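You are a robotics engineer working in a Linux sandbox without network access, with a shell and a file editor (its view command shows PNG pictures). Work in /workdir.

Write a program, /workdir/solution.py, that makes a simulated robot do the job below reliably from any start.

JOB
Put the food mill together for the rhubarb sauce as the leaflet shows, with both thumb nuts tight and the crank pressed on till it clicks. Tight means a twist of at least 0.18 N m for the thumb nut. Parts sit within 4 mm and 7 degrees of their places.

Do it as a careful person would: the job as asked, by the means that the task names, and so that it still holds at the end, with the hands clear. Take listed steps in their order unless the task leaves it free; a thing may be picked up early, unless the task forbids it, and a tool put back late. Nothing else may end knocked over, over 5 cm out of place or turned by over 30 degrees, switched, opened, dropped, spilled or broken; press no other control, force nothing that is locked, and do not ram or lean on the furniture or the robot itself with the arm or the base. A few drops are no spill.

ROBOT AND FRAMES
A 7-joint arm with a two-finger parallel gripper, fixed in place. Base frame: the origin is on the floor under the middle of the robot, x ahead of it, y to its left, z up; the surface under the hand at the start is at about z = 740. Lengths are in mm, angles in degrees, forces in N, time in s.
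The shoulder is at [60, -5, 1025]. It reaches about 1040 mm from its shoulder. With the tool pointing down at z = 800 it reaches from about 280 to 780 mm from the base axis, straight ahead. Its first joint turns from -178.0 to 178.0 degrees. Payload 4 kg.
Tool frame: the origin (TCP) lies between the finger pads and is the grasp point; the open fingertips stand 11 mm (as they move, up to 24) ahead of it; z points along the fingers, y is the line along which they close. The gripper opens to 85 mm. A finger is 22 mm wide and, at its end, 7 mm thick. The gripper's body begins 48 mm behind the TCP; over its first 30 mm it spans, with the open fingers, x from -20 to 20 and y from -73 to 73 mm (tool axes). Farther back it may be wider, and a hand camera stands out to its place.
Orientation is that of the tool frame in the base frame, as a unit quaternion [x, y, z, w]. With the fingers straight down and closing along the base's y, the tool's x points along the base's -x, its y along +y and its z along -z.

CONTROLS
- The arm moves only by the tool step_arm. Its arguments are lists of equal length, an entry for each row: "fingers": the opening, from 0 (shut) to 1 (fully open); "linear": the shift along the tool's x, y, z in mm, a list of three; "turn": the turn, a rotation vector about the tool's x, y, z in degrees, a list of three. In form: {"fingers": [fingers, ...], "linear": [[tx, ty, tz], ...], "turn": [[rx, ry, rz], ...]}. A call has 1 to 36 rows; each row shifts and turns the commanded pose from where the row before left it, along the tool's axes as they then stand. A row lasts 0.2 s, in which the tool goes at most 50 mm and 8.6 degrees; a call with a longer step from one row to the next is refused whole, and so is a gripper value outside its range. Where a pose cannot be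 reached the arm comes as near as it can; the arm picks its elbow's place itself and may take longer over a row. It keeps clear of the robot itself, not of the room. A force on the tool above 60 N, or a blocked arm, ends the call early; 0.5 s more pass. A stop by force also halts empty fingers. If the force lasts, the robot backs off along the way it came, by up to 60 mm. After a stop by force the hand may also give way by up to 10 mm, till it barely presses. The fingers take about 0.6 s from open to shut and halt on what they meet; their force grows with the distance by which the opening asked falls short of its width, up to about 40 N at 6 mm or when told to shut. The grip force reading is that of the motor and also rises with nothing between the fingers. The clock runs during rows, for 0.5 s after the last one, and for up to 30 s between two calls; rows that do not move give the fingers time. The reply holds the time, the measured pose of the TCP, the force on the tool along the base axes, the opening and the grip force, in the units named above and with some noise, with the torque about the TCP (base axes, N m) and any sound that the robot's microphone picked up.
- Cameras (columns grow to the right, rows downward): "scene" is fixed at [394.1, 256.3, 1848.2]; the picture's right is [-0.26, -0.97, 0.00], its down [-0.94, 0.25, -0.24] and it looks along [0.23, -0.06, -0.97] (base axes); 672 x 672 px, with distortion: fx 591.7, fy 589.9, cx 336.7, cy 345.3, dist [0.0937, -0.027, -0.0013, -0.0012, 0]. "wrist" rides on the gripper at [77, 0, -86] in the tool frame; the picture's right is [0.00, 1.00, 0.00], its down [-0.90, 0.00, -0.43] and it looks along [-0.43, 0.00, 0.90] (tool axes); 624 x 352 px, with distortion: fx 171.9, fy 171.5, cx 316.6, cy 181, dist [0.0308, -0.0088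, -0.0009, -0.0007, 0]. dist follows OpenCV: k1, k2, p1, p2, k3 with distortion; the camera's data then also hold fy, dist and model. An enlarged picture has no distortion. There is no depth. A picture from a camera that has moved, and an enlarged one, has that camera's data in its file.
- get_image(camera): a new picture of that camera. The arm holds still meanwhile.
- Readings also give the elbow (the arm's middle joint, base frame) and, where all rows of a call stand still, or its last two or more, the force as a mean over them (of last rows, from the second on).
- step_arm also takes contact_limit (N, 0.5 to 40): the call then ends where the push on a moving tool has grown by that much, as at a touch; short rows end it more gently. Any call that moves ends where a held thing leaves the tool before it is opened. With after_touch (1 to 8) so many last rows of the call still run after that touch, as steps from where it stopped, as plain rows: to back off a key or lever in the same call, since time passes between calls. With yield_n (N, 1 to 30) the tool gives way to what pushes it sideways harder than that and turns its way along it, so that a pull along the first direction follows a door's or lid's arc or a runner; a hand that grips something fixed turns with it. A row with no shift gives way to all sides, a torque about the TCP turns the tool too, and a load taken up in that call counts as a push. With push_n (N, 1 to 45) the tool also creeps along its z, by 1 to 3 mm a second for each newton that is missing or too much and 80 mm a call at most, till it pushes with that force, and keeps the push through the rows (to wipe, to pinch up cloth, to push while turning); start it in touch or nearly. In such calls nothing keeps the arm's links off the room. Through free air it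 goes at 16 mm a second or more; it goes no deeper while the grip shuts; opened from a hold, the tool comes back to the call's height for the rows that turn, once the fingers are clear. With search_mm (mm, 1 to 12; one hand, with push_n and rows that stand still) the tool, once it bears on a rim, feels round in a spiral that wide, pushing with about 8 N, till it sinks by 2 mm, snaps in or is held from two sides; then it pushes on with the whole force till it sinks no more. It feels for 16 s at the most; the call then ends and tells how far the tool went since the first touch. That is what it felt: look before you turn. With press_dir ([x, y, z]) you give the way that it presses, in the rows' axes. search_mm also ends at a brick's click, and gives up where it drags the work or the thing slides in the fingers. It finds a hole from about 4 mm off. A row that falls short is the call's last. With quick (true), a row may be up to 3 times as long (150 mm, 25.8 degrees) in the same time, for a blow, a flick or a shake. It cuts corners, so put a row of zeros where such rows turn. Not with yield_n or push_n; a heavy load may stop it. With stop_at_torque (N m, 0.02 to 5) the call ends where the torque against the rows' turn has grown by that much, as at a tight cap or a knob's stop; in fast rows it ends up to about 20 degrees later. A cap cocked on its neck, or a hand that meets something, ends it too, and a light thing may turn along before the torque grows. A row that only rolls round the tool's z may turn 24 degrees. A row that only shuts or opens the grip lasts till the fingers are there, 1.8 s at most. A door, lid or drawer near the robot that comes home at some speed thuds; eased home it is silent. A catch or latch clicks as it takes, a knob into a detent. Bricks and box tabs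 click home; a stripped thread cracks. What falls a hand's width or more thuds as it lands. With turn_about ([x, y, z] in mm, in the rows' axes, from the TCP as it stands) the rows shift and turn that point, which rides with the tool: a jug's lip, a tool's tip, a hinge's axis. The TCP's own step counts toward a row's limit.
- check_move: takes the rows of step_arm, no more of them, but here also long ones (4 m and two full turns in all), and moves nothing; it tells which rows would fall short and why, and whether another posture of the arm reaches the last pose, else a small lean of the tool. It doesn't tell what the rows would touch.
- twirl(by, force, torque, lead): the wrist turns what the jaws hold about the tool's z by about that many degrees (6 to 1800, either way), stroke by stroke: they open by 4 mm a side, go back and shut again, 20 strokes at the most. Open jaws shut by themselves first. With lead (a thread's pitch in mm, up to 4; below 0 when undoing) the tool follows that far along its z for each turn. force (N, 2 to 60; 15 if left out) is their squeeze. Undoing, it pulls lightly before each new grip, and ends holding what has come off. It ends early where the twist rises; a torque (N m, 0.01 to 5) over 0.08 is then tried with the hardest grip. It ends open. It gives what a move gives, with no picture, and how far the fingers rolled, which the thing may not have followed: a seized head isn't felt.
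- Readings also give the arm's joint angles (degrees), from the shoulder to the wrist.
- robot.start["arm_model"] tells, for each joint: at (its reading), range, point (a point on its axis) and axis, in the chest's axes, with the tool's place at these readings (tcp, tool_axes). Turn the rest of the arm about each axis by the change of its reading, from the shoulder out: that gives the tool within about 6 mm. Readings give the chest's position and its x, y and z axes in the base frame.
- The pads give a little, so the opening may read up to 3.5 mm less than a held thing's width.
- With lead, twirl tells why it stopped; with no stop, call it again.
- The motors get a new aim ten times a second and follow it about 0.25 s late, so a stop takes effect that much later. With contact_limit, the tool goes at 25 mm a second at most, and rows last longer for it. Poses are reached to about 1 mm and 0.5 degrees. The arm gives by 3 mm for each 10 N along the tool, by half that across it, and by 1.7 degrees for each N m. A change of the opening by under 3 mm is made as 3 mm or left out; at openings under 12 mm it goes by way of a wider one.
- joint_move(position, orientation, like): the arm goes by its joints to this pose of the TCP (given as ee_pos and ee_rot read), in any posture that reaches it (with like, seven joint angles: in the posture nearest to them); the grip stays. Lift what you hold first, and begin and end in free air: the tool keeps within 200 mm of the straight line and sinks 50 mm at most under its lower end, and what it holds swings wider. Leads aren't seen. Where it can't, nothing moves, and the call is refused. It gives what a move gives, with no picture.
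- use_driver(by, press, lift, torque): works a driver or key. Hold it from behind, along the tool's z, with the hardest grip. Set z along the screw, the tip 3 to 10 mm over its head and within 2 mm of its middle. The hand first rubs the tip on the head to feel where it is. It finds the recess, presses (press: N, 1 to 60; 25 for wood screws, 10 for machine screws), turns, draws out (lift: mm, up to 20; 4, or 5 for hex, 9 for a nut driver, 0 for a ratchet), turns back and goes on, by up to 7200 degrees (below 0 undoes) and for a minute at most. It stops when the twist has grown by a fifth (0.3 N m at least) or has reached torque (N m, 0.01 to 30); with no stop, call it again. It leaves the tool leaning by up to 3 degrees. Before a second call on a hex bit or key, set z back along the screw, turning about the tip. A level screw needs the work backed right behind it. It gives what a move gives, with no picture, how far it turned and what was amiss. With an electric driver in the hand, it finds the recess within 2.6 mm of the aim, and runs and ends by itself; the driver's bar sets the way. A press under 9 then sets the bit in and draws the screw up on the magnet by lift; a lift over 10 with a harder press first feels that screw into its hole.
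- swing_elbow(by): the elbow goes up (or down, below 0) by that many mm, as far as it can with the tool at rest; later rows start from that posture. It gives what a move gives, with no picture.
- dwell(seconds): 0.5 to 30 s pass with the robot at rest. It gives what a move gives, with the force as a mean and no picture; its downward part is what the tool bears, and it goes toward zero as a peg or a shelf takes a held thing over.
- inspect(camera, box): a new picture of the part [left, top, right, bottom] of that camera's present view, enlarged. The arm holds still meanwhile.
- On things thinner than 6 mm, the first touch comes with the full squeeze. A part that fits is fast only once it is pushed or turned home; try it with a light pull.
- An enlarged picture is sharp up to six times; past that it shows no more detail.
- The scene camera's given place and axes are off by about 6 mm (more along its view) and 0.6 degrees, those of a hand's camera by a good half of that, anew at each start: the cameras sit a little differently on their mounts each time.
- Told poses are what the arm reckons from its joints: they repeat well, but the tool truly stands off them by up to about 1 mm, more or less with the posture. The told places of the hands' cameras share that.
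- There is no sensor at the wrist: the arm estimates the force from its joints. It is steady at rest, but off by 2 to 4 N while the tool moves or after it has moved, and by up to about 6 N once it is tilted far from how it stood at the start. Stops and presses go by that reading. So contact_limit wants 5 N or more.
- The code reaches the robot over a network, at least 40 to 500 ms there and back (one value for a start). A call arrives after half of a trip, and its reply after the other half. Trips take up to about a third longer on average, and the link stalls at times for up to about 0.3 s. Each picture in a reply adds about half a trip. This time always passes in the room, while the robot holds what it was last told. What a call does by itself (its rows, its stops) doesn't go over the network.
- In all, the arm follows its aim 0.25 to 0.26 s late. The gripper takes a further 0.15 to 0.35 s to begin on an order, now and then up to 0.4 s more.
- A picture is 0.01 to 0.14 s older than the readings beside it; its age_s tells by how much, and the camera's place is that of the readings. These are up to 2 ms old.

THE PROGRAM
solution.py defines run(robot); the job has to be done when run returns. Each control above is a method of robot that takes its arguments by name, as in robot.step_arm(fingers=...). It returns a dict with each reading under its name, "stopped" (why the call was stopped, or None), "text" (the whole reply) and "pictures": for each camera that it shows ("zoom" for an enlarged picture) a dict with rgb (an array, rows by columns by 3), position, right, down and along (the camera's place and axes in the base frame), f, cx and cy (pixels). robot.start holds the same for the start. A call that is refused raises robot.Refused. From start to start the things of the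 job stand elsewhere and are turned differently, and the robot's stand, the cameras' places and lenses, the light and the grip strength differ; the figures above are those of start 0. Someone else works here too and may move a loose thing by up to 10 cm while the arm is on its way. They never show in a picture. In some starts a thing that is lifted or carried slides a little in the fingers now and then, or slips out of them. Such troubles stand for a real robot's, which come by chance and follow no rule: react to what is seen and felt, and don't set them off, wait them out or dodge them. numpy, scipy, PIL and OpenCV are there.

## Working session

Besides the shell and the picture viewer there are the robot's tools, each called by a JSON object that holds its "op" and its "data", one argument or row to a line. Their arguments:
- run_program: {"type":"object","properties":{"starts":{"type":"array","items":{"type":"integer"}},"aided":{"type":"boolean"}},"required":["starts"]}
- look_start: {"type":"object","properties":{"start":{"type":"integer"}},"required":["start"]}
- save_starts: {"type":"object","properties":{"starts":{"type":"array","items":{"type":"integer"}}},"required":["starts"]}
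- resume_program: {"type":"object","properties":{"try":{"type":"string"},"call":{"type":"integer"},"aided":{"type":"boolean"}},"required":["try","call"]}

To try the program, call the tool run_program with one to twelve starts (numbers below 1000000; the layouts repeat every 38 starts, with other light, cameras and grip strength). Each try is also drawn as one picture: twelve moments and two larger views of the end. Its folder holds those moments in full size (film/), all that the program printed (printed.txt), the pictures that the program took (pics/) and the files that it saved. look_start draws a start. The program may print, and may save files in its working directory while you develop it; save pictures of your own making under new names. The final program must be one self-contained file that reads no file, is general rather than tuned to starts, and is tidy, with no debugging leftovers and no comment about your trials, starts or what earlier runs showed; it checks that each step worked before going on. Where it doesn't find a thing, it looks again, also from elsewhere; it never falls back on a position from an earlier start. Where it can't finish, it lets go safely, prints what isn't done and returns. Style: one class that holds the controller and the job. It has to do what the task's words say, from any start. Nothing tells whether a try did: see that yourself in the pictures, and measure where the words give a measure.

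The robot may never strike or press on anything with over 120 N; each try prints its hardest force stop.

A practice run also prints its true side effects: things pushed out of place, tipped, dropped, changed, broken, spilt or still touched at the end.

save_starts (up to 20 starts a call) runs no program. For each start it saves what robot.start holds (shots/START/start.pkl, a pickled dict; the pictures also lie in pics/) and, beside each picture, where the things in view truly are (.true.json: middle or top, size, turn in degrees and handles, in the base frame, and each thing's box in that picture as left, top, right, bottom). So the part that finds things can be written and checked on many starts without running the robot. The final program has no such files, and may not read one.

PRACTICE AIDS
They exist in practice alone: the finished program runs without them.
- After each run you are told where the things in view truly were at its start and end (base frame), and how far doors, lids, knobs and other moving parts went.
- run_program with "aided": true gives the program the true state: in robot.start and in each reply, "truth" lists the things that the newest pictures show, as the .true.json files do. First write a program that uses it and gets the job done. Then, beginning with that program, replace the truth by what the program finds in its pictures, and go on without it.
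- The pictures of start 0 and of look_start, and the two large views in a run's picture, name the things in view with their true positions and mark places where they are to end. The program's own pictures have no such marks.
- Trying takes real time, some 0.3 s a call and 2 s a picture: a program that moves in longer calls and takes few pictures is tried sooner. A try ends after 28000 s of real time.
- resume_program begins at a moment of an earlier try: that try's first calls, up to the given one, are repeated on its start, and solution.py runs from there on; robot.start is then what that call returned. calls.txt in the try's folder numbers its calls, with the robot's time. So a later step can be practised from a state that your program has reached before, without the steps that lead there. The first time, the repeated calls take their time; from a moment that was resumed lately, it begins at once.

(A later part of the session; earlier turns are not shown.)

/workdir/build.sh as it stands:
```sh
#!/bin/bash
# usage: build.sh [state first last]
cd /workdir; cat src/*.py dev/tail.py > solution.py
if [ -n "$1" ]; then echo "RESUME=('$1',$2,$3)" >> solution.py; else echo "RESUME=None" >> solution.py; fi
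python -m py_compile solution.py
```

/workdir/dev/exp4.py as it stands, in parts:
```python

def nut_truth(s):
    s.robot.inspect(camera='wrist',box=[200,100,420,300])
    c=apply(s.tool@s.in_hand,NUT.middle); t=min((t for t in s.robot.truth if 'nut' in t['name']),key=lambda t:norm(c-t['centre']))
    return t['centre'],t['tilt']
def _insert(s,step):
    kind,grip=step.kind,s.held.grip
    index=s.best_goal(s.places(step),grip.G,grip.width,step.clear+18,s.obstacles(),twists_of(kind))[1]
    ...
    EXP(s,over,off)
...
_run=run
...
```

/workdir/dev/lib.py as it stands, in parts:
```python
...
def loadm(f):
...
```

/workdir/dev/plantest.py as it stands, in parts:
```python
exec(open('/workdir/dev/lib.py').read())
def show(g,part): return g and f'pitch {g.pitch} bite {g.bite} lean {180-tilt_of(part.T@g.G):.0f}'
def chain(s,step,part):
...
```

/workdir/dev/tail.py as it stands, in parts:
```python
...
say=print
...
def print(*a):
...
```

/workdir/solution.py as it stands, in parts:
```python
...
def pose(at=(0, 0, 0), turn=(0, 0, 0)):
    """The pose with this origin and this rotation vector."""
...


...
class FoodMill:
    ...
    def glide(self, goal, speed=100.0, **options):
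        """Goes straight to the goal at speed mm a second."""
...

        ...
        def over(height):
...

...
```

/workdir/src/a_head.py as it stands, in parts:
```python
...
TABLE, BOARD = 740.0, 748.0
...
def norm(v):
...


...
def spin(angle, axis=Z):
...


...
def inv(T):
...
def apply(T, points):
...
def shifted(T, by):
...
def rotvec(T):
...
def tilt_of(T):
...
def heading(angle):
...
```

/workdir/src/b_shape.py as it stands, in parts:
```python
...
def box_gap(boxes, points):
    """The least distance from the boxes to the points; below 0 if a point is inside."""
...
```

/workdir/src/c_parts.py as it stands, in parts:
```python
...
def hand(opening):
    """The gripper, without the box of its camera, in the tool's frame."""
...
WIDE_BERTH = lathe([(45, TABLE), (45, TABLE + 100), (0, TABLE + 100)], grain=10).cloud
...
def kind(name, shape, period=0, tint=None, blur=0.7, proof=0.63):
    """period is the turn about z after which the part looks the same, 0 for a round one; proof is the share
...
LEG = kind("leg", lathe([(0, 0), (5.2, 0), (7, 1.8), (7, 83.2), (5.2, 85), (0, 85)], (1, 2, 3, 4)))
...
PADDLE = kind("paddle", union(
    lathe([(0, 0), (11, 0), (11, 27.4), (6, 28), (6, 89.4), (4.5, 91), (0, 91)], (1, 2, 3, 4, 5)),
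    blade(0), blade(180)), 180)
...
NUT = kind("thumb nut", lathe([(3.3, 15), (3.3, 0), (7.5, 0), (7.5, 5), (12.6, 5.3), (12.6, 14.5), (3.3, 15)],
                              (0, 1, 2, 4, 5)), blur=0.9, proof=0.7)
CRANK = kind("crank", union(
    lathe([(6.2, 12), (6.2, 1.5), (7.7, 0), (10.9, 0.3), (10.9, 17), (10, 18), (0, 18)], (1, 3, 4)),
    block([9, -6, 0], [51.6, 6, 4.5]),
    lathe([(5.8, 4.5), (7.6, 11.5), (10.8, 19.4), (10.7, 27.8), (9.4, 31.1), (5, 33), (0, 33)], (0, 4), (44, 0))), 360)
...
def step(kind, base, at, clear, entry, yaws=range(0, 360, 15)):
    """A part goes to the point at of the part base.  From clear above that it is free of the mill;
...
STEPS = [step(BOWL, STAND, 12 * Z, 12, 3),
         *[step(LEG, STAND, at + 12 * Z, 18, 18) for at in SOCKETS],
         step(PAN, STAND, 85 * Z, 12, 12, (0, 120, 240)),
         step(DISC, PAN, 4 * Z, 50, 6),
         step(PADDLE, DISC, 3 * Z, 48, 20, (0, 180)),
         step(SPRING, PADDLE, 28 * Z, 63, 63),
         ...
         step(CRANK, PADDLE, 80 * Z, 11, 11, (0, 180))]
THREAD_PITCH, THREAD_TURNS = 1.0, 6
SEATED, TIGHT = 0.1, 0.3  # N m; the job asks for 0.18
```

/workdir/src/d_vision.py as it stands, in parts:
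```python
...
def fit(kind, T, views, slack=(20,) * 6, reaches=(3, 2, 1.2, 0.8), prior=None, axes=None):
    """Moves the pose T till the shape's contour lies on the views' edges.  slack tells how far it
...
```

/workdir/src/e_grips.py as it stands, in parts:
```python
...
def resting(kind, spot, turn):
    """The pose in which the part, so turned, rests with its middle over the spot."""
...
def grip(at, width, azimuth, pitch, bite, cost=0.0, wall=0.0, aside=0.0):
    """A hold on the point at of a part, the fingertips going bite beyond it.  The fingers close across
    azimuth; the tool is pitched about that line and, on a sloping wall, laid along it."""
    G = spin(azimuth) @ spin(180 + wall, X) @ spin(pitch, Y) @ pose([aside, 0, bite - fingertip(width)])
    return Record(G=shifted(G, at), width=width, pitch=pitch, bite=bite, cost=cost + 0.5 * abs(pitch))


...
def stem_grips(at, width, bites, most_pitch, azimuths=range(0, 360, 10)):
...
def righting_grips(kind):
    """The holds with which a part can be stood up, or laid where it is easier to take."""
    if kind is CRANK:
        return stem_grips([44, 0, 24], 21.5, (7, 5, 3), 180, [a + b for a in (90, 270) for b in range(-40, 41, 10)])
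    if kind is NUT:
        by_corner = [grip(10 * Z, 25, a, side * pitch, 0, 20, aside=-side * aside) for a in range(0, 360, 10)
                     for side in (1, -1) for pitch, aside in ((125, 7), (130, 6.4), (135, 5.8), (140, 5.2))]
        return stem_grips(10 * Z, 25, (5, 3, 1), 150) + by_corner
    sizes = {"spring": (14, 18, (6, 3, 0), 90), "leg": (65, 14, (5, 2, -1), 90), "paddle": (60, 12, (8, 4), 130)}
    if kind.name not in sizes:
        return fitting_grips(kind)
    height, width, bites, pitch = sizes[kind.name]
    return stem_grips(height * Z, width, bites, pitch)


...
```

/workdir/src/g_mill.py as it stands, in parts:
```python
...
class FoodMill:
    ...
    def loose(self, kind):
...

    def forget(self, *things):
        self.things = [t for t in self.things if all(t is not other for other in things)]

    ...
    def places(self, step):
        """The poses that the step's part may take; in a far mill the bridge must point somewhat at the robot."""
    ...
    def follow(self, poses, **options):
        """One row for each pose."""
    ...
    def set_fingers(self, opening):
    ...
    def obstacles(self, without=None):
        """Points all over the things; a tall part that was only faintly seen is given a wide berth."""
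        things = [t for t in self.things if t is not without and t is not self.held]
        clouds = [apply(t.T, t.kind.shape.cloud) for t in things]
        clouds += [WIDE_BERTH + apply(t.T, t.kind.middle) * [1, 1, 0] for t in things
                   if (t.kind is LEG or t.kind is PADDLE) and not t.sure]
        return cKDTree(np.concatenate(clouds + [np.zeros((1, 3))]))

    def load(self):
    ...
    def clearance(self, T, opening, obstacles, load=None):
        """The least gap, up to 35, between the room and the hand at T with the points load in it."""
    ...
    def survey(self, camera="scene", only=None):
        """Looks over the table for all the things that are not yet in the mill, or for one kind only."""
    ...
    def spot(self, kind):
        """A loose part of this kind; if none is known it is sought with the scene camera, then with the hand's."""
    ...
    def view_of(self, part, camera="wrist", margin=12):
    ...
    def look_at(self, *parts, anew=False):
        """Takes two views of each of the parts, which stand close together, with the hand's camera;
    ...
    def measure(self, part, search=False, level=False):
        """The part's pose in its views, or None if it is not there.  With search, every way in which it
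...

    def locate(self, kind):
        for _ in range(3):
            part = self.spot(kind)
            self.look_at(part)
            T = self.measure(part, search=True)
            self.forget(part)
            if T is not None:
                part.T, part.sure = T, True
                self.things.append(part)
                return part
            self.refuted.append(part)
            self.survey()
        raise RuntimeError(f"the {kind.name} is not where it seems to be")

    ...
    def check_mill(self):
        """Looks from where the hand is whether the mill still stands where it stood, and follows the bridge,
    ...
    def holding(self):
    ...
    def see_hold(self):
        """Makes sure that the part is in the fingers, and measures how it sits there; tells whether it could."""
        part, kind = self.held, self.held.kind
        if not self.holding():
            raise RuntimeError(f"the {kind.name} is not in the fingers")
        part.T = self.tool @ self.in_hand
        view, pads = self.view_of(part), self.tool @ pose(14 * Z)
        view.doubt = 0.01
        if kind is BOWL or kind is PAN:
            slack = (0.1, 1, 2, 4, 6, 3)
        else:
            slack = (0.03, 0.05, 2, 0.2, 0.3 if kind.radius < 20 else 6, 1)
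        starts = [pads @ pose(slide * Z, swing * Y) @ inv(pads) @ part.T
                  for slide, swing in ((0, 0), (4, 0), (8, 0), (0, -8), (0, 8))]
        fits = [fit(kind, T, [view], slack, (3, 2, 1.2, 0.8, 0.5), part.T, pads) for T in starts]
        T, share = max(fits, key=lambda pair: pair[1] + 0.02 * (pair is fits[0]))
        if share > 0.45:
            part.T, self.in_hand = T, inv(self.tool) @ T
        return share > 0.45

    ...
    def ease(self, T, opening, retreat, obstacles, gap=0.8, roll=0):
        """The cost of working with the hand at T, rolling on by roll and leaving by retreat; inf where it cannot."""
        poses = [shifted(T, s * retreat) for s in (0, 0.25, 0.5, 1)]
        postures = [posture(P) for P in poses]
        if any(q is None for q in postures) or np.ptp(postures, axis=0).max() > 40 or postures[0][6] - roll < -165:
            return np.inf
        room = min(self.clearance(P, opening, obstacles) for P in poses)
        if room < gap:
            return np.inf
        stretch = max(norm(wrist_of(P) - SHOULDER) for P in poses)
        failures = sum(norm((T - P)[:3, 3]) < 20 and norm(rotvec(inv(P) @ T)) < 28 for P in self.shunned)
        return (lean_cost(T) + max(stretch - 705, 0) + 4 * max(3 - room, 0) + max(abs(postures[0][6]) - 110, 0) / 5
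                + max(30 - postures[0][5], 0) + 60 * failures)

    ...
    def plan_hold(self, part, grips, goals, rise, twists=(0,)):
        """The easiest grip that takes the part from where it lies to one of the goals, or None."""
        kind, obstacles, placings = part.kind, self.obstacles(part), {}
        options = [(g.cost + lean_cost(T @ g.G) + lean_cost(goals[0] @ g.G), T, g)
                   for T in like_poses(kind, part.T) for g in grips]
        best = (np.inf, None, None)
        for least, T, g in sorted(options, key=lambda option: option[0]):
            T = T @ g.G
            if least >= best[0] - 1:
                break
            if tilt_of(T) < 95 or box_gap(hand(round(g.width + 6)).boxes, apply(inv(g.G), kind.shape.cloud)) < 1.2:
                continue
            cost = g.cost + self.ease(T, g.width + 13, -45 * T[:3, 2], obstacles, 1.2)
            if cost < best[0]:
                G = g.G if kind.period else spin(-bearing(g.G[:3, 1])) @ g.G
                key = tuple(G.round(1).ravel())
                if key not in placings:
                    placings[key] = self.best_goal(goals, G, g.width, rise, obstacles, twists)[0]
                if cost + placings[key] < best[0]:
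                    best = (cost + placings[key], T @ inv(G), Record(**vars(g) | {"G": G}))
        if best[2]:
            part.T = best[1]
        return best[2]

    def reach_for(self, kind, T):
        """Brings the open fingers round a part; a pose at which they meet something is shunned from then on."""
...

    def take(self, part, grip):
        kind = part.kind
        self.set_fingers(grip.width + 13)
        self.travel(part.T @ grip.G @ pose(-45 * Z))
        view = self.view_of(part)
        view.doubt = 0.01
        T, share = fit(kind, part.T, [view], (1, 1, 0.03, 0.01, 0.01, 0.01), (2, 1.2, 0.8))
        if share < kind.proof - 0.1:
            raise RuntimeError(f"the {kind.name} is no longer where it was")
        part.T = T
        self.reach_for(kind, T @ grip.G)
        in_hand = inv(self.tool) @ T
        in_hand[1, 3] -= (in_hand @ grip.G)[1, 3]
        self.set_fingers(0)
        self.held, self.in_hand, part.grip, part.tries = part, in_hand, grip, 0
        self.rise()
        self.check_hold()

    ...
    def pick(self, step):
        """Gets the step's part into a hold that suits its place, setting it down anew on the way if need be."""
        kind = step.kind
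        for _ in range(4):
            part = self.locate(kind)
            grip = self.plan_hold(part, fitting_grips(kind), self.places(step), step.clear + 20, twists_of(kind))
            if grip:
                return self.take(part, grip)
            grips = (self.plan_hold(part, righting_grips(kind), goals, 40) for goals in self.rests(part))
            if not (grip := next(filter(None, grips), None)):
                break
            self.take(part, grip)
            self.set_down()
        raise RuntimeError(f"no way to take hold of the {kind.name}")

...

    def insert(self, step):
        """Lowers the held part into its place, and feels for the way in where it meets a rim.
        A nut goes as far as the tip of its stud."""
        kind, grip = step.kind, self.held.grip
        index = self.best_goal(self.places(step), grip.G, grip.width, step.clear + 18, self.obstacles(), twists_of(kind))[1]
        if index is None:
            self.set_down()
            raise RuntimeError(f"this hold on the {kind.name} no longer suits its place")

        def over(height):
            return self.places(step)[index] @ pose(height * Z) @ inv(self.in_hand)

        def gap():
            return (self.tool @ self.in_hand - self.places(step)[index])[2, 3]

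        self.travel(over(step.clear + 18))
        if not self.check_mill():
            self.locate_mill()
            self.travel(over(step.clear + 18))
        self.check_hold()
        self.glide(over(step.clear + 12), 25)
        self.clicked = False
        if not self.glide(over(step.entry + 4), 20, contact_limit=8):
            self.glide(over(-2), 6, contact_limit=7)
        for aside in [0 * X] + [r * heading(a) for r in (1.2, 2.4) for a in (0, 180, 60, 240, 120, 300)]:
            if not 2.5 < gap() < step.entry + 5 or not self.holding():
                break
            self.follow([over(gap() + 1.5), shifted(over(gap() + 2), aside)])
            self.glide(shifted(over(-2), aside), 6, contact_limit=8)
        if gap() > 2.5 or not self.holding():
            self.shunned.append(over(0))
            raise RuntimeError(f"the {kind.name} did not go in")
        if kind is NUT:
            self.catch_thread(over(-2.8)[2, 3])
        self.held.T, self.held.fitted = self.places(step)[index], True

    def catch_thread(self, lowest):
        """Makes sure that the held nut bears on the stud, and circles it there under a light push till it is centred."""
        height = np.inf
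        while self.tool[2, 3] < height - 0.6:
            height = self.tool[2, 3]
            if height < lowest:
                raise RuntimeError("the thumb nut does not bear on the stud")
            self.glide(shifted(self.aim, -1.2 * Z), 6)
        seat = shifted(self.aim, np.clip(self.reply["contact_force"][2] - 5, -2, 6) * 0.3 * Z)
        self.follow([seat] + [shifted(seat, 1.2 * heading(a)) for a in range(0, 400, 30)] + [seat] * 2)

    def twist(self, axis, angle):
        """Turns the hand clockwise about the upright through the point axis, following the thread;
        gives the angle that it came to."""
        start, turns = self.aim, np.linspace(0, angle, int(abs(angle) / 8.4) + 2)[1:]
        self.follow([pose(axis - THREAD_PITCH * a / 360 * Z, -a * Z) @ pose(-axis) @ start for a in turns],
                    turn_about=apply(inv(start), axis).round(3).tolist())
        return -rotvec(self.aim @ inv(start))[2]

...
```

View /workdir/t.png

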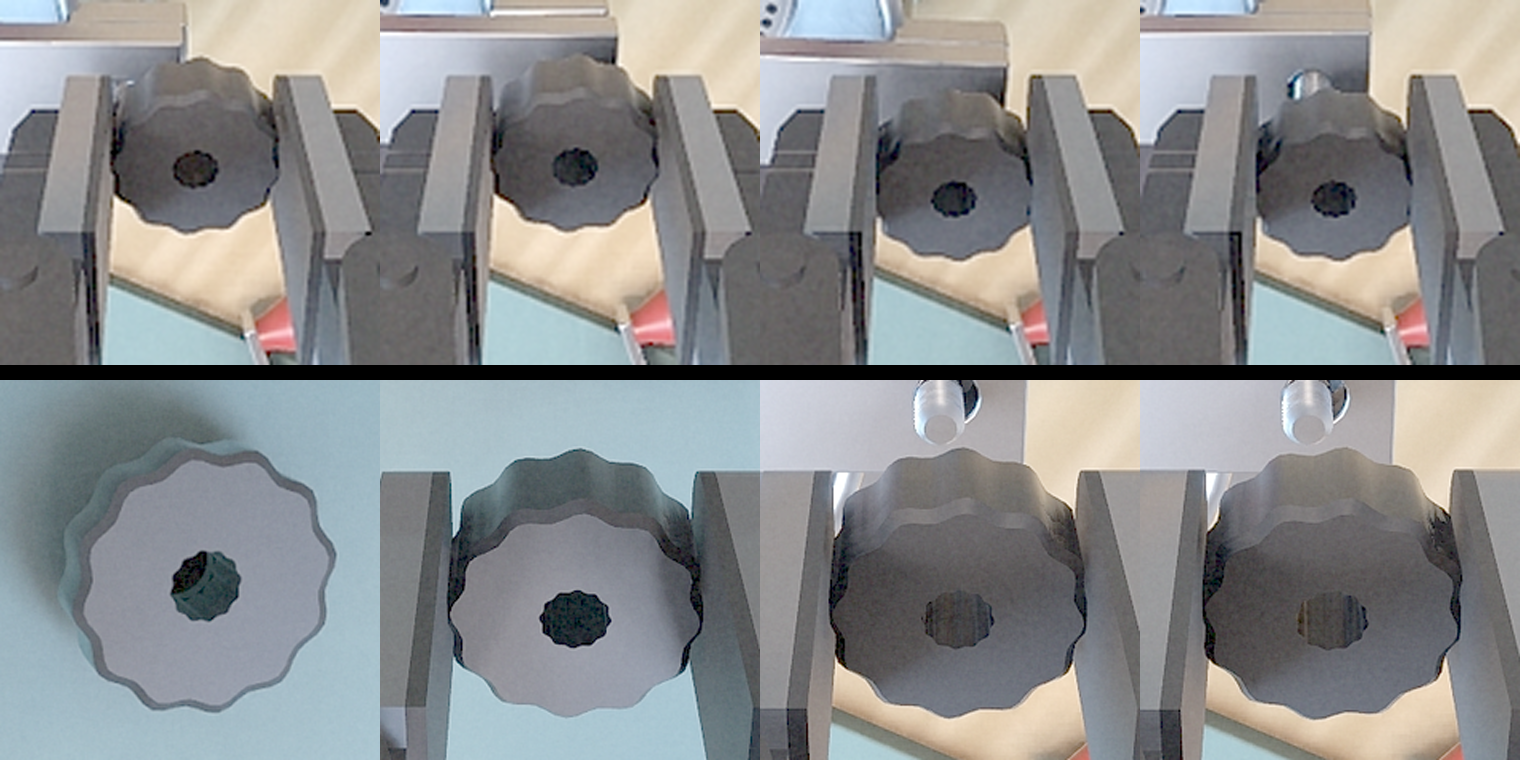

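```bash
cd /workdir && python - <<'EOF'
import re,glob
for f in sorted(glob.glob('/workdir/runs/020_start*/log.txt')):
    L=[l for l in open(f) if re.search(r'#\d+ (insert|catch_thread)',l)]
    z=lambda l: float(re.search(r'p\[.*?,.*?,(.*?)\]',l)[1]); F=lambda l: float(re.search(r'F\[.*?,.*?,(.*?)\]',l)[1])
    for i,l in enumerate(L):
        if 'catch' in l and 'insert' in L[i-1]:
            z0=z(L[i-2])-5; j=i; o=[f'{z(L[i-1])-z0:.1f}/{F(L[i-1])}']
            while j<len(L) and 'catch' in L[j]: o.append(f'{z(L[j])-z0:.1f}/{F(L[j])}'); j+=1
            print(f[23:25],*o,re.search(r' w\S+',L[i-2])[0],re.search(r' w\S+',L[j-1])[0])
EOF
cat src/*.py dev/tail.py > solution.py; cat >> solution.py <<'EOF'
def run(robot):
    o=robot.inspect(camera='wrist',box=[280,170,360,260])
    say([t for t in o['truth'] if 'nut' in t['name'] or 'bridge' in t['name']])
EOF
```

```text
38 -0.1/1.9 -0.2/2.4 -0.3/2.5  w25.3  w23.5
38 2.2/-0.6 2.2/0.2 2.1/2.4  w24.0  w23.5
44 1.4/6.7 1.4/8.0 1.4/8.1  w23.9  w23.9
44 0.8/5.4 0.7/7.7 0.7/6.2  w23.7  w23.7
45 0.2/3.7 -0.5/3.4 -1.3/4.2 -1.9/5.3 -1.7/5.2  w25.2  w25.2
45 -1.1/1.8 -1.2/3.9 -1.2/4.2  w25.2  w25.2
45 -0.2/2.7 -0.3/4.3 -0.3/4.9  w24.8  w23.9
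49 -0.1/2.4 -0.1/3.9 -0.1/3.1  w25.7  w25.7
49 1.1/0.9 1.1/3.2 1.0/5.5  w25.7  w25.7
50 1.1/7.3 1.1/7.1 1.1/6.9  w24.1  w24.1
50 -0.1/5.7 -0.1/7.0 -0.1/6.4  w24.8  w23.5
51 -1.0/1.3 -1.1/3.3 -1.4/5.2  w24.8  w24.1
51 1.6/5.2 1.5/7.5 1.5/5.0  w25.5  w23.5
52 -0.4/3.8 -0.5/4.7 -0.5/4.4  w23.7  w23.7
52 -1.2/1.7 -1.3/3.2 -1.3/2.9  w24.3  w24.0
53 0.0/3.1 0.0/4.6 -0.1/6.3  w23.6  w23.6
53 -0.1/2.1 -0.2/3.4 -0.3/4.6  w25.2  w24.0
54 0.4/4.8 0.3/6.1 0.3/5.0  w25.6  w25.6
54 -0.2/3.2 -0.3/4.9 -0.3/4.9  w25.2  w24.4
55 -0.1/3.8 -0.1/5.5 -0.1/5.6  w25.2  w25.2
55 1.6/7.4 1.6/9.2 1.6/6.9  w23.6  w23.6
56 0.2/5.1 0.2/7.1 0.2/6.5  w24.0  w24.0
56 0.0/4.1 0.0/6.2 0.0/5.5  w23.6  w23.6
57 0.3/6.4 0.2/8.0 0.2/5.6  w25.2  w25.2
57 2.6/-0.2 2.5/2.2 2.5/3.6  w24.9  w24.9
```

{"op": "resume_program", "data": {
  "try": "020_start45",
  "call": 650,
  "aided": true
}}

```text
start 45: the program ran to its end; ended at 1138 s after 1 calls; force stops 0; side effects: mill nut1 is still touched; picture: runs/022_start45/film.png
truly, at the start (base frame, mm): mill stand middle [526.0, 146.0, 755.0], turned 29.0 degrees; mill leg middle [489.0, 330.0, 790.0], turned 87.0 degrees; mill leg middle [539.0, 327.0, 790.0], turned 87.0 degrees; mill leg middle [589.0, 324.0, 790.0], turned 87.0 degrees; sauce bowl middle [505.0, 497.0, 771.0], turned -112.0 degrees; mill pan middle [695.0, 492.0, 784.0], turned 120.0 degrees; sieve disc middle [526.0, -245.0, 759.0], turned 32.0 degrees; mill paddle middle [483.0, -31.0, 794.0], turned -95.0 degrees; mill spring middle [551.0, -161.0, 759.0], turned 85.0 degrees; mill bridge middle [720.0, -120.0, 759.0], turned -90.0 degrees; thumb nut middle [448.0, -116.0, 755.0], turned -17.0 degrees; thumb nut middle [631.0, -164.0, 756.0], turned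 87.0 degrees; mill crank middle [743.0, 18.0, 755.0], turned 136.0 degrees; mill parts board middle [600.0, -120.0, 750.0], turned -90.0 degrees
truly, at the end (base frame, mm): mill stand middle [526.0, 146.0, 755.0], turned 29.0 degrees; mill leg middle [493.0, 209.0, 795.0], turned -155.0 degrees; sauce bowl middle [527.0, 146.0, 775.0], turned -44.0 degrees; mill pan middle [525.0, 159.0, 863.0], turned 29.0 degrees; sieve disc middle [529.0, 151.0, 842.0], turned 147.0 degrees; mill paddle middle [530.0, 153.0, 879.0], turned -151.0 degrees; mill spring middle [530.0, 152.0, 873.0], turned -156.0 degrees; mill bridge middle [530.0, 153.0, 888.0], turned -151.0 degrees; thumb nut middle [448.0, -116.0, 756.0], turned -17.0 degrees; thumb nut middle [593.0, 183.0, 903.0], turned -161.0 degrees; mill crank middle [743.0, 18.0, 755.0], turned 136.0 degrees; mill pan board middle [604.0, 424.0, 751.0], turned -93.0 degrees; food mill leaflet middle [924.0, 105.0, 873.0], turned -89.0 degrees; mill parts board middle [600.0, -120.0, 750.0], turned -90.0 degrees
[{'name': 'mill bridge', 'centre': [530.0, 153.0, 888.0], 'size': [168.0, 22.0, 7.0], 'yaw': -151.0, 'tilt': 3, 'foot_top_z': [880.0, 896.0]}, {'name': 'thumb nut', 'centre': [448.0, -116.0, 756.0], 'size': [26.0, 26.0, 15.0], 'yaw': -17.0, 'tilt': 0, 'foot_top_z': [748.0, 763.0]}, {'name': 'thumb nut', 'centre': [593.0, 183.0, 903.0], 'size': [26.0, 26.0, 15.0], 'yaw': -161.0, 'tilt': 1, 'foot_top_z': [895.0, 910.0]}]
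```

```bash
cd /workdir && python - <<'EOF'
s=open('dev/exp4.py').read()
s=s.replace("return t['centre'],t['tilt']","b=[t for t in s.robot.truth if 'bridge' in t['name']][0]\n    return f\"n{t['centre']}t{t['tilt']} b{b['centre']}t{b['tilt']}\".replace('.0','').replace(', ',',')")
open('dev/exp4.py','w').write(s)
EOF
cat > /tmp/x1.py <<'EOF'
def EXP(s,over,off):
    for d in ((0,-0.4),(0,2),(0,-0.4)):
        P=lambda h: over(h)@pose([*d,0])
        s.glide(P(4),10); say(d)
        for h in (2,1.3,.6,0,-.7,-1.4,-2,-3,-4,-2,0,2,4):
            s.glide(P(h),5); say(h,off(),s.reply['contact_force'],s.reply['ft_torque'][:2],s.opening,nut_truth(s))
EOF
./build.sh 020_start45/state_614.pkl 9 10 && cat dev/exp4.py /tmp/x1.py >> solution.py
```

```text
(no output)
```

{"op": "resume_program", "data": {
  "try": "020_start45",
  "call": 614,
  "aided": true
}}

```text
start 45: the program ran to its end; ended at 1168 s after 111 calls; force stops 0; side effects: mill nut1 is still touched; picture: runs/023_start45/film.png
truly, at the start (base frame, mm): mill stand middle [526.0, 146.0, 755.0], turned 29.0 degrees; mill leg middle [489.0, 330.0, 790.0], turned 87.0 degrees; mill leg middle [539.0, 327.0, 790.0], turned 87.0 degrees; mill leg middle [589.0, 324.0, 790.0], turned 87.0 degrees; sauce bowl middle [505.0, 497.0, 771.0], turned -112.0 degrees; mill pan middle [695.0, 492.0, 784.0], turned 120.0 degrees; sieve disc middle [526.0, -245.0, 759.0], turned 32.0 degrees; mill paddle middle [483.0, -31.0, 794.0], turned -95.0 degrees; mill spring middle [551.0, -161.0, 759.0], turned 85.0 degrees; mill bridge middle [720.0, -120.0, 759.0], turned -90.0 degrees; thumb nut middle [448.0, -116.0, 755.0], turned -17.0 degrees; thumb nut middle [631.0, -164.0, 756.0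], turned 87.0 degrees; mill crank middle [743.0, 18.0, 755.0], turned 136.0 degrees; mill parts board middle [600.0, -120.0, 750.0], turned -90.0 degrees
truly, at the end (base frame, mm): mill stand middle [526.0, 146.0, 755.0], turned 29.0 degrees; mill leg middle [596.0, 145.0, 794.0], turned 111.0 degrees; mill leg middle [493.0, 208.0, 794.0], turned -155.0 degrees; sauce bowl middle [527.0, 146.0, 775.0], turned -44.0 degrees; mill pan middle [523.0, 154.0, 861.0], turned 29.0 degrees; sieve disc middle [527.0, 148.0, 840.0], turned 147.0 degrees; mill paddle middle [527.0, 147.0, 877.0], turned -151.0 degrees; mill spring middle [527.0, 147.0, 871.0], turned -156.0 degrees; mill bridge middle [527.0, 147.0, 886.0], turned -151.0 degrees; thumb nut middle [448.0, -116.0, 756.0], turned -17.0 degrees; thumb nut middle [592.0, 182.0, 908.0], turned -157.0 degrees; mill crank middle [743.0, 18.0, 755.0], turned 136.0 degrees; mill pan board middle [604.0, 424.0, 751.0], turned -93.0 degrees; food mill leaflet middle [924.0, 105.0, 873.0], turned -89.0 degrees; mill parts board middle [600.0, -120.0, 750.0], turned -90.0 degrees
3  3.4] [0.7, 2.6, 0.6] [-0.21, 0.14] 25.6 n[593,182,908]t0 b[527,147,886]t0
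4 [-0.1 -0.5  3.7] [-0.1, 2.1, 0.2] [-0.16, -0.02] 25.6 n[592,182,908]t0 b[527,147,886]t0
(0, 2)
2 [-0.1  2.   1.3] [0.0, 1.0, -0.3] [-0.04, 0.11] 25.6 n[594,184,906]t0 b[527,147,886]t0
1.3 [-0.1  2.2  1.6] [0.2, 1.0, -0.3] [-0.05, 0.13] 25.6 n[595,184,906]t0 b[527,147,886]t0
0.6 [0.2 2.2 0.5] [0.2, 1.1, -0.2] [-0.09, 0.11] 25.6 n[594,184,905]t0 b[527,147,886]t0
0 [0.2 2.3 0.1] [0.0, 1.0, 1.4] [-0.07, 0.09] 25.6 n[595,184,904]t0 b[527,147,886]t0
-0.7 [0.2 2.3 0.1] [0.2, 1.0, 1.9] [-0.06, 0.11] 25.6 n[595,184,904]t0 b[527,147,886]t0
-1.4 [0.2 2.6 0.1] [-0.1, 0.9, 4.3] [-0.06, 0.1] 25.6 n[595,184,904]t0 b[527,147,886]t0
-2 [0.2 2.6 0.1] [0.0, 0.8, 4.2] [-0.05, 0.11] 25.6 n[595,184,904]t0 b[527,147,886]t0
-3 [-0.   2.2 -0. ] [0.3, 1.3, 5.7] [-0.05, 0.13] 25.6 n[595,183,904]t0 b[527,147,886]t0
-4 [0.1 2.9 0.2] [-0.2, 1.3, 6.5] [-0.08, 0.12] 25.6 n[595,184,904]t0 b[528,147,887]t0
-2 [-0.3  2.   0.3] [0.6, 1.1, 3.8] [-0.01, 0.2] 25.6 n[595,183,904]t0 b[527,147,886]t0
0 [-0.3  1.8  0.3] [1.0, 1.5, 0.8] [-0.06, 0.24] 25.6 n[594,183,904]t0 b[527,147,886]t0
2 [-0.2  1.9  1.7] [0.7, 0.2, -0.9] [0.08, 0.26] 25.6 n[594,183,906]t0 b[527,147,886]t0
4 [-0.1  1.8  4.3] [0.8, 1.0, -1.0] [-0.03, 0.29] 25.6 n[594,183,909]t0 b[527,147,886]t0
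(0, -0.4)
2 [ 0.3 -0.6  1.4] [0.5, 1.5, -1.5] [-0.11, 0.22] 25.6 n[592,182,906]t0 b[527,147,886]t0
1.3 [ 0.2 -0.3  1.7] [0.6, 1.5, -1.5] [-0.11, 0.24] 25.6 n[592,182,906]t0 b[527,147,886]t0
0.6 [ 0.2 -0.4  0.5] [0.5, 1.5, -0.9] [-0.1, 0.26] 25.6 n[592,182,905]t0 b[527,147,886]t0
0 [ 0.  -0.8 -0.3] [-0.1, 0.9, -3.2] [-0.05, 0.08] 25.6 n[592,182,904]t0 b[527,147,886]t0
-0.7 [-0.1 -0.6 -0.8] [-1.3, 1.4, 0.0] [-0.02, 0.08] 25.6 n[592,182,903]t0 b[527,147,886]t0
-1.4 [-0.1 -0.6 -0.8] [-1.2, 1.5, -0.1] [-0.03, 0.1] 25.6 n[592,182,903]t0 b[527,147,886]t0
-2 [-0.1 -0.5 -0.9] [-1.2, 1.7, 2.1] [-0.06, 0.1] 25.6 n[592,182,903]t0 b[527,147,886]t0
-3 [-0.2 -0.4 -0.9] [-1.2, 1.8, 4.1] [-0.08, 0.12] 25.6 n[592,182,903]t0 b[527,147,886]t0
-4 [-0.1 -0.  -0.9] [-1.3, 1.5, 5.3] [-0.07, 0.12] 25.6 n[593,183,903]t0 b[527,147,886]t0
-2 [-0.2 -0.4 -0.9] [-0.8, 1.9, 2.5] [-0.13, 0.12] 25.6 n[592,182,903]t0 b[527,147,886]t0
0 [-0.2 -1.  -0.5] [-0.2, 1.9, -0.6] [-0.14, 0.2] 25.6 n[592,182,904]t0 b[527,147,886]t0
2 [ 0.1 -0.8  2.1] [-0.9, 1.2, -1.2] [-0.06, 0.09] 25.6 n[592,182,907]t0 b[527,147,886]t0
4 [ 0.  -0.4  4. ] [-0.7, 1.8, -1.6] [-0.19, 0.09] 25.6 n[592,182,908]t0 b[527,147,886]t0
```

```bash
cd /workdir && cat > /tmp/e5.py <<'EOF'
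import sys; sys.path.insert(0,'/workdir/dev'); from ed import Ed
with Ed('src/e_grips.py') as e:
    e('''        return stem_grips([44, 0, 24], 21.5, (7, 5, 3), 180, [a + b for a in (90, 270) for b in range(-40, 41, 10)])
''','''        return [grip([44, 0, 24], 21.5, a, pitch, bite, (9 - bite) ** 2 + abs(aside), aside=aside)
                for a in range(0, 360, 10) for pitch in range(-180, 180, 5)
                for bite in (9, 7, 5, 3) for aside in {0, (9 - bite) ** 0.5 * 2.5, (9 - bite) ** 0.5 * -2.5}]
'''.replace("for aside in {0, (9 - bite) ** 0.5 * 2.5, (9 - bite) ** 0.5 * -2.5}]","for aside in (0, -4, 4)]"))
    e("azimuth; the tool is pitched about that line and, on a sloping wall, laid along it.","azimuth; the tool is pitched about that line and, on a sloping wall, laid along it.  Moving the pads\n    aside lets a leaning hand bite deeper.")
with Ed('src/g_mill.py') as e:
    e('''    def locate(self, kind):
        for _ in range(3):
            part = self.spot(kind)
            self.look_at(part)
            T = self.measure(part, search=True)
            self.forget(part)
            if T is not None:
                part.T, part.sure = T, True
                self.things.append(part)
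                return part
            self.refuted.append(part)
            self.survey()
''','''    def verify(self, part):
        """Measures a loose part from close by; tells whether it is there, and forgets it if it is not."""
        self.look_at(part)
        T = self.measure(part, search=True)
        self.forget(part)
        if T is None:
            self.refuted.append(part)
        else:
            part.T, part.sure = T, True
            self.things.append(part)
        return T is not None

    def locate(self, kind):
        """A loose part of this kind, measured from close by, as are the doubtful things round it."""
        for _ in range(3):
            part = self.spot(kind)
            if self.verify(part):
                for other in self.doubtful():
                    if norm((other.T - part.T)[:2, 3]) < kind.radius + 130:
                        self.verify(other)
                return part
            self.survey()
''')
    e('''    def forget(self, *things):''','''    def doubtful(self):
        """The tall loose parts that were only faintly seen."""
        return [t for t in self.loose(LEG) + self.loose(PADDLE) if not t.sure]

    def forget(self, *things):''')
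    e('''        """Points all over the things; a tall part that was only faintly seen is given a wide berth."""
        things = [t for t in self.things if t is not without and t is not self.held]
        clouds = [apply(t.T, t.kind.shape.cloud) for t in things]
        clouds += [WIDE_BERTH + apply(t.T, t.kind.middle) * [1, 1, 0] for t in things
                   if (t.kind is LEG or t.kind is PADDLE) and not t.sure]
''','''        """Points all over the things; a doubtful one is given a wide berth."""
        clouds = [apply(t.T, t.kind.shape.cloud) for t in self.things if t is not without and t is not self.held]
        clouds += [WIDE_BERTH + apply(t.T, t.kind.middle) * [1, 1, 0] for t in self.doubtful()]
''')
    e('''        starts = [pads @ pose(slide * Z, swing * Y) @ inv(pads) @ part.T
                  for slide, swing in ((0, 0), (4, 0), (8, 0), (0, -8), (0, 8))]
        fits = [fit(kind, T, [view], slack, (3, 2, 1.2, 0.8, 0.5), part.T, pads) for T in starts]
''','''        starts = [shifted(pads @ spin(swing, Y) @ inv(pads) @ part.T, -slide * Z)
                  for slide in range(0, 9 if small else 17, 4) for swing in ([0] if small else [0, -8, 8])]
        fits = [fit(kind, T, [view], slack, (3, 2, 1.2, 0.8, 0.5), part.T, pads) for T in starts]
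''')
    e('''        view, pads = self.view_of(part), self.tool @ pose(14 * Z)
''','''        view, pads, small = self.view_of(part), self.tool @ pose(14 * Z), kind.radius < 20
''')
    e("0.3 if kind.radius < 20 else 6, 1)","0.3 if small else 6, 1)")
    e('''        room = min(self.clearance(P, opening, obstacles) for P in poses)
        if room < gap:
            return np.inf
''','''        room = np.inf
        for P in poses:
            if (room := min(room, self.clearance(P, opening, obstacles))) < gap:
                return np.inf
''')
    e('''        best = (np.inf, None, None)
        for least, T, g in sorted(options, key=lambda option: option[0]):
            T = T @ g.G
            if least >= best[0] - 1:
                break
            if tilt_of(T) < 95 or box_gap(hand(round(g.width + 6)).boxes, apply(inv(g.G), kind.shape.cloud)) < 1.2:
                continue
''','''        best, ground = (np.inf, None, None), apply(part.T, kind.shape.cloud)[:, 2].min()
        for least, T, g in sorted(options, key=lambda option: option[0]):
            T, gripper = T @ g.G, hand(round(g.width + 6))
            if least >= best[0] - 1:
                break
            if (tilt_of(T) < 95 or apply(T, gripper.cloud)[:, 2].min() < ground - 1
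                    or box_gap(gripper.boxes, apply(inv(g.G), kind.shape.cloud)) < 1.2):
                continue
''')
    e('''        part.T = T
        self.reach_for(kind, T @ grip.G)
        in_hand = inv(self.tool) @ T
        in_hand[1, 3] -= (in_hand @ grip.G)[1, 3]
        self.set_fingers(0)
        self.held''','''        part.T, obstacles = T, self.obstacles(part)
        others = [T @ spin(yaw) for yaw in (22, -11, 11, -22) if kind is NUT and tilt_of(T) < 15]
        for T in [T] + [P for P in others if self.ease(P @ grip.G, grip.width + 13, 30 * Z, obstacles) < np.inf]:
            if self.asked_opening == 0:
                self.set_fingers(grip.width + 13)
            self.reach_for(kind, T @ grip.G)
            in_hand = inv(self.tool) @ T
            in_hand[1, 3] -= (in_hand @ grip.G)[1, 3]
            self.set_fingers(0)
            if self.opening < ACROSS_FLATS:
                break
        self.held''')
    e('''    def take(self, part, grip):
''','''    def take(self, part, grip):
        """Grips and lifts the part.  A nut that was caught by the tips of its lobes would roll in the fingers,
        so it is taken again a little further round."""
''')
    e('''        if not self.glide(over(step.entry + 4), 20, contact_limit=8):
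            self.glide(over(-2), 6, contact_limit=7)
        for aside in [0 * X] + [r * heading(a) for r in (1.2, 2.4) for a in (0, 180, 60, 240, 120, 300)]:
            if not 2.5 < gap() < step.entry + 5 or not self.holding():
                break
            self.follow([over(gap() + 1.5), shifted(over(gap() + 2), aside)])
            self.glide(shifted(over(-2), aside), 6, contact_limit=8)
        if gap() > 2.5 or not self.holding():
            self.shunned.append(over(0))
            raise RuntimeError(f"the {kind.name} did not go in")
        if kind is NUT:
            self.catch_thread(over(-2.8)[2, 3])
        self.held.T, self.held.fitted = self.places(step)[index], True
''','''        blocked = self.glide(over(step.entry + 4), 20, contact_limit=8)
        if blocked or not (self.catch_stud(over(0)) if kind is NUT else self.feel_in(over(0), step.entry)):
            self.shunned.append(over(0))
            raise RuntimeError(f"the {kind.name} did not go in")
        self.held.T, self.held.fitted = self.places(step)[index], True
''')
    e('''        def gap():
            return (self.tool @ self.in_hand - self.places(step)[index])[2, 3]

''','')
    e('''        """Lowers the held part into its place, and feels for the way in where it meets a rim.
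        A nut goes as far as the tip of its stud."""''','''        """Brings the held part over its place and lowers it in; a nut goes as far as the tip of its stud."""''')
    s=e.s if hasattr(e,'s') else None
EOF
python /tmp/e5.py; python - <<'EOF'
import re
p='/workdir/src/g_mill.py'; s=open(p).read()
a=s.index('    def catch_thread'); b=s.index('    def twist(')
s=s[:a]+s[b:]
new='''    def feel_in(self, seat, entry):
        """Lowers the hand to the seat, trying a little aside where the held part meets a rim;
        tells whether the part went in."""
        def gap():
            return (self.tool - seat)[2, 3]

        enough = np.clip(entry / 2, 2.5, 5)
        self.glide(shifted(seat, -2 * Z), 6, contact_limit=7)
        for aside in [0 * X] + [r * heading(a) for r in (1.2, 2.4) for a in (0, 180, 60, 240, 120, 300)]:
            if not enough < gap() < entry + 5 or not self.holding():
                break
            self.follow([shifted(seat, (gap() + 1.5) * Z), shifted(seat, (gap() + 2) * Z + aside)])
            self.glide(shifted(seat, aside - 2 * Z), 6, contact_limit=8)
        return gap() <= enough and self.holding()

    def catch_stud(self, seat):
        """Lowers the held nut in small circles, so that it finds the stud before its push can tip the pan;
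        tells whether it bears on the stud, with neither of them pushed aside."""
        middle, in_hand = self.aim, self.in_hand
        while (self.tool - middle)[2, 3] < 2:
            if (self.tool - seat)[2, 3] < -3.5:
                return False
            self.follow([shifted(middle, heading(a) - 0.7 * a / 360 * Z) for a in range(40, 361, 40)])
            middle = shifted(middle, -0.7 * Z)
        self.follow([middle] * 2)
        return self.see_hold() and norm((self.in_hand - in_hand)[:3, 3]) < 2 and self.check_mill()

'''
s=s.replace('    def insert(self, step):',new+'    def insert(self, step):')
open(p,'w').write(s)
p='/workdir/src/c_parts.py'; s=open(p).read()
s=s.replace("THREAD_PITCH, THREAD_TURNS = 1.0, 6\n","THREAD_PITCH, THREAD_TURNS = 1.0, 6\nACROSS_FLATS = 24.25  # the widest opening at which a thumb nut sits firm in the fingers\n")
open(p,'w').write(s)
EOF
./build.sh; for s in 38 44 50 51 52 53 54 55 56 57; do f=$(grep "== begin 11" runs/020_start$s/log.txt | head -1 | awk '{print $6}'); echo -n "020_start$s/state_$f.pkl:11 "; done > /tmp/args; echo 020_start56/state_913.pkl:11 >> /tmp/args; sed -i "s/f'pitch {g.pitch} bite {g.bite} lean/f'pitch {g.pitch} bite {g.bite} c{g.cost-.5*abs(g.pitch):.0f} lean/" dev/plantest.py; cat /tmp/args | xargs -n 6 -P 2 python dev/plantest.py
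```

```text
020_start54/state_850.pkl:11 [ 627. -155.  756.] 80 ['pitch 60 bite 5 c20 lean 21 -> t0 [ 533. -187.] 6s', 'FIT pitch 0 bite 7 c0 lean 0 0s']
020_start38/state_768.pkl:11 [ 554. -275.  739.] 1 ['pitch 0 bite 9 c0 lean 1 -> t0 [ 615. -200.] 6s', 'FIT pitch 5 bite 7 c0 lean 5 2s']
020_start55/state_902.pkl:11 [ 666. -225.  755.] 74 ['pitch 30 bite 3 c40 lean 44 -> t0 [437. 481.] 8s', 'FIT pitch 0 bite 7 c0 lean 0 0s']
020_start44/state_795.pkl:11 [ 632. -188.  757.] 83 ['pitch 55 bite 3 c40 lean 29 -> t0 [ 583. -155.] 15s', 'FIT pitch 0 bite 7 c0 lean 0 0s']
020_start56/state_798.pkl:11 [ 517. -260.  756.] 81 ['pitch 55 bite 3 c40 lean 27 -> t0 [ 490. -232.] 9s', 'FIT pitch 0 bite 7 c0 lean 0 0s']
020_start57/state_795.pkl:11 [ 694. -235.  751.] 73 ['pitch 40 bite 7 c8 lean 33 -> t0 [489. 461.] 6s', 'FIT pitch 0 bite 7 c0 lean 0 0s']
020_start50/state_766.pkl:11 [615. -93. 757.] 76 ['pitch 40 bite 5 c20 lean 37 -> t0 [451. 493.] 7s', 'FIT pitch 0 bite 7 c0 lean 0 0s']
020_start51/state_741.pkl:11 [ 572. -218.  755.] 79 ['pitch 65 bite 7 c8 lean 15 -> t0 [ 557. -196.] 8s', 'FIT pitch 0 bite 7 c0 lean 0 0s']
020_start52/state_728.pkl:11 [ 595. -138.  756.] 83 ['pitch 65 bite 3 c40 lean 19 -> t0 [415. 511.] 9s', 'FIT pitch 0 bite 7 c0 lean 0 0s']
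020_start56/state_913.pkl:11 [ 675. -485.  759.] 163 ['NONE 23s']
020_start53/state_746.pkl:11 [ 677. -265.  756.] 74 ['pitch 30 bite 7 c8 lean 44 -> t0 [451. 427.] 10s', 'FIT pitch 0 bite 7 c0 lean 0 0s']
```

```bash
cd /workdir && cat > /tmp/t7.py <<'EOF'
exec(open('/workdir/dev/plantest.py').read().split('if __name__')[0])
for a in sys.argv[1:]:
    f=a.split(':')[0]; s=loadm(f); n=int(f.split('_')[-1][:-4]); part=s.loose(CRANK)[0]
    for x in sorted(glob.glob('runs/'+f.split('/')[0]+'/v/*_measure.pkl')):
        if int(x.split('/')[-1][:4])>n and pickle.load(open(x,'rb'))[0]=='crank': part.T=pickle.load(open(x,'rb'))[2]; break
    print(a,'knob',apply(part.T,[44,0,24]),'low',apply(part.T,CRANK.shape.cloud)[:,2].min().round(1),chain(s,STEPS[11],part),flush=True)
EOF
cat /tmp/args | xargs -n 6 -P 2 python /tmp/t7.py
```

```text
020_start38/state_768.pkl:11 knob [ 510.78 -276.33  764.91] low 739.9 ['pitch 0 bite 9 c0 lean 1 -> t0 [ 615. -200.] 4s', 'FIT pitch 5 bite 7 c0 lean 5 1s']
020_start54/state_850.pkl:11 knob [ 670.27 -180.03  758.68] low 747.2 ['pitch 55 bite 7 c8 lean 25 -> t0 [492. 423.] 8s', 'FIT pitch 0 bite 7 c0 lean 0 0s']
020_start55/state_902.pkl:11 knob [ 615.33 -216.13  758.68] low 745.9 ['pitch 30 bite 5 c20 lean 45 -> t0 [437. 481.] 7s', 'FIT pitch 0 bite 7 c0 lean 0 0s']
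020_start44/state_795.pkl:11 knob [ 581.13 -192.37  758.66] low 747.2 ['pitch 35 bite 5 c20 lean 45 -> t0 [ 578. -170.] 13s', 'FIT pitch 0 bite 7 c0 lean 0 0s']
020_start56/state_798.pkl:11 knob [ 466.93 -271.43  759.22] low 747.7 ['pitch 45 bite 5 c20 lean 35 -> t0 [ 484. -237.] 9s', 'FIT pitch 0 bite 7 c0 lean 0 0s']
020_start50/state_766.pkl:11 knob [571.78 -67.05 759.78] low 748.3 ['pitch -30 bite 7 c8 lean 49 -> t0 [ 534. -138.] 8s', 'FIT pitch 0 bite 7 c0 lean 0 0s']
020_start57/state_795.pkl:11 knob [ 664.12 -196.2   759.91] low 740.7 ['pitch 40 bite 7 c8 lean 33 -> t0 [489. 461.] 9s', 'FIT pitch 0 bite 7 c0 lean 0 0s']
020_start51/state_741.pkl:11 knob [ 590.26 -263.71  757.89] low 746.6 ['pitch 70 bite 7 c4 lean 14 -> t0 [480. 418.] 7s', 'FIT pitch 0 bite 7 c0 lean 0 0s']
020_start52/state_728.pkl:11 knob [ 639.31 -112.87  759.15] low 747.8 ['pitch 60 bite 7 c8 lean 22 -> t0 [415. 511.] 7s', 'FIT pitch 0 bite 7 c0 lean 0 0s']
020_start53/state_746.pkl:11 knob [ 625.38 -247.19  760.05] low 745.9 ['pitch 30 bite 9 c4 lean 42 -> t0 [451. 427.] 5s', 'FIT pitch 0 bite 7 c0 lean 0 0s']
020_start56/state_913.pkl:11 knob [ 673.55 -435.84  749.28] low 739.2 ['NONE 26s']
```

```bash
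cd /workdir && cat > /tmp/e6.py <<'EOF'
import sys; sys.path.insert(0,'/workdir/dev'); from ed import Ed
with Ed('src/g_mill.py') as e:
    e('''"""Lists of poses in which the part can be left on a board: upright, then on its side, top to the robot."""''',
      '''"""Lists of poses in which the part can be left on a board: upright, on its side with its top to the robot,
        or tilted as it is."""''')
    e('''        return [[resting(kind, *pair) for pair in pairs] for pairs in (upright, lying) if pairs]
''','''        as_it_is = [(spot, turn @ pose(turn=rotvec(part.T))) for spot, turn in upright if tilt_of(part.T) > 20]
        return [[resting(kind, *pair) for pair in pairs] for pairs in (upright, lying, as_it_is) if pairs]
''')
    e('''        for _ in range(4):
            part = self.locate(kind)''','''        for _ in range(5):
            part = self.locate(kind)''')
EOF
python /tmp/e6.py; sed -i 's/for _ in range(4)/for _ in range(5)/' dev/plantest.py; python /tmp/t7.py 020_start56/state_913.pkl:11
cat > dev/fuzz.py <<'EOF'
exec(open('/workdir/dev/plantest.py').read().split('if __name__')[0])
import re
seed=int(sys.argv[1]); rng=np.random.default_rng(seed)
for it in range(int(sys.argv[2])):
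    st=rng.choice([38,44,45,49,50,51,52,53,54,55,56,57]); k=int(rng.choice(eval(sys.argv[3])))
    n=re.search(r'== begin %d .*call (\d+)'%k,open(f'runs/020_start{st}/log.txt').read())[1]
    s=loadm(f'020_start{st}/state_{n}.pkl'); s.shunned=[]; step=STEPS[k]; kind=step.kind; part=s.loose(kind)[0]
    for t in s.things: t.sure=True
    turns={'crank':[spin(80,X),spin(-80,X),spin(-17,Y)@spin(180,X)],'thumb nut':[spin(90,X),spin(180,X),pose()],'spring':[spin(90,X)],'leg':[spin(90,X)],'paddle':[spin(108,X),spin(25,X)],'sieve disc':[pose(),spin(150,X)]}[kind.name]
    pts=s.obstacles(part).data; tall=cKDTree(pts[pts[:,2]>BOARD+2]); flat=cKDTree(pts[pts[:,2]<BOARD+2,:2])
    while True:
        p=part.T[:3,3]+rng.uniform(0,130)*heading(rng.uniform(0,360)); p[2]=TABLE
        T=resting(kind,p,spin(rng.uniform(0,360))@turns[rng.integers(len(turns))]); c=apply(T,kind.shape.cloud); on=flat.query(c[:,:2])[0]<4
        if on.all(): T=shifted(T,8*Z)
        elif on.any(): continue
        if tall.query(apply(T,kind.shape.cloud))[0].min()>3 and c[:,1].min()>s.wall-20 and c[:,0].min()>300: break
    part.T=T
    print(f'{seed}/{it} 020_start{st}/state_{n}.pkl',kind.name,apply(T,kind.middle).round(),'rv',rotvec(T).round(),'wall',round(s.wall),chain(s,step,part),flush=True)
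EOF
(timeout 560 python dev/fuzz.py 1 40 "[1,7,9,11,6,5]" > /tmp/f1.txt 2>&1 &) ; timeout 500 python dev/fuzz.py 2 40 "[1,7,9,11]" > /tmp/f2.txt 2>&1; cat /tmp/f1.txt /tmp/f2.txt | sed -e 's/020_start//; s/state_//; s/pitch /p/g; s/bite /b/g; s/lean /l/g; s/  */ /g' | cut -c1-230
```

```text
020_start56/state_913.pkl:11 knob [ 673.55 -435.84  749.28] low 739.2 ['pitch 145 bite 5 c20 lean 18 -> t163 [ 523. -238.] 27s', 'pitch -160 bite 7 c4 lean 3 -> t163 [ 523. -238.] 147s', 'pitch 160 bite 7 c4 lean 3 -> t163 [ 523. -238.] 127s', 'pitch 160 bite 7 c4 lean 3 -> t163 [ 523. -238.] 125s', 'pitch 160 bite 7 c4 lean 3 -> t163 [ 523. -238.] 135s', 'LOOP']
Still running in the background as job /tmp/bash_jobs.1000/4cdc8c9e78c7 (pid 6622).
```

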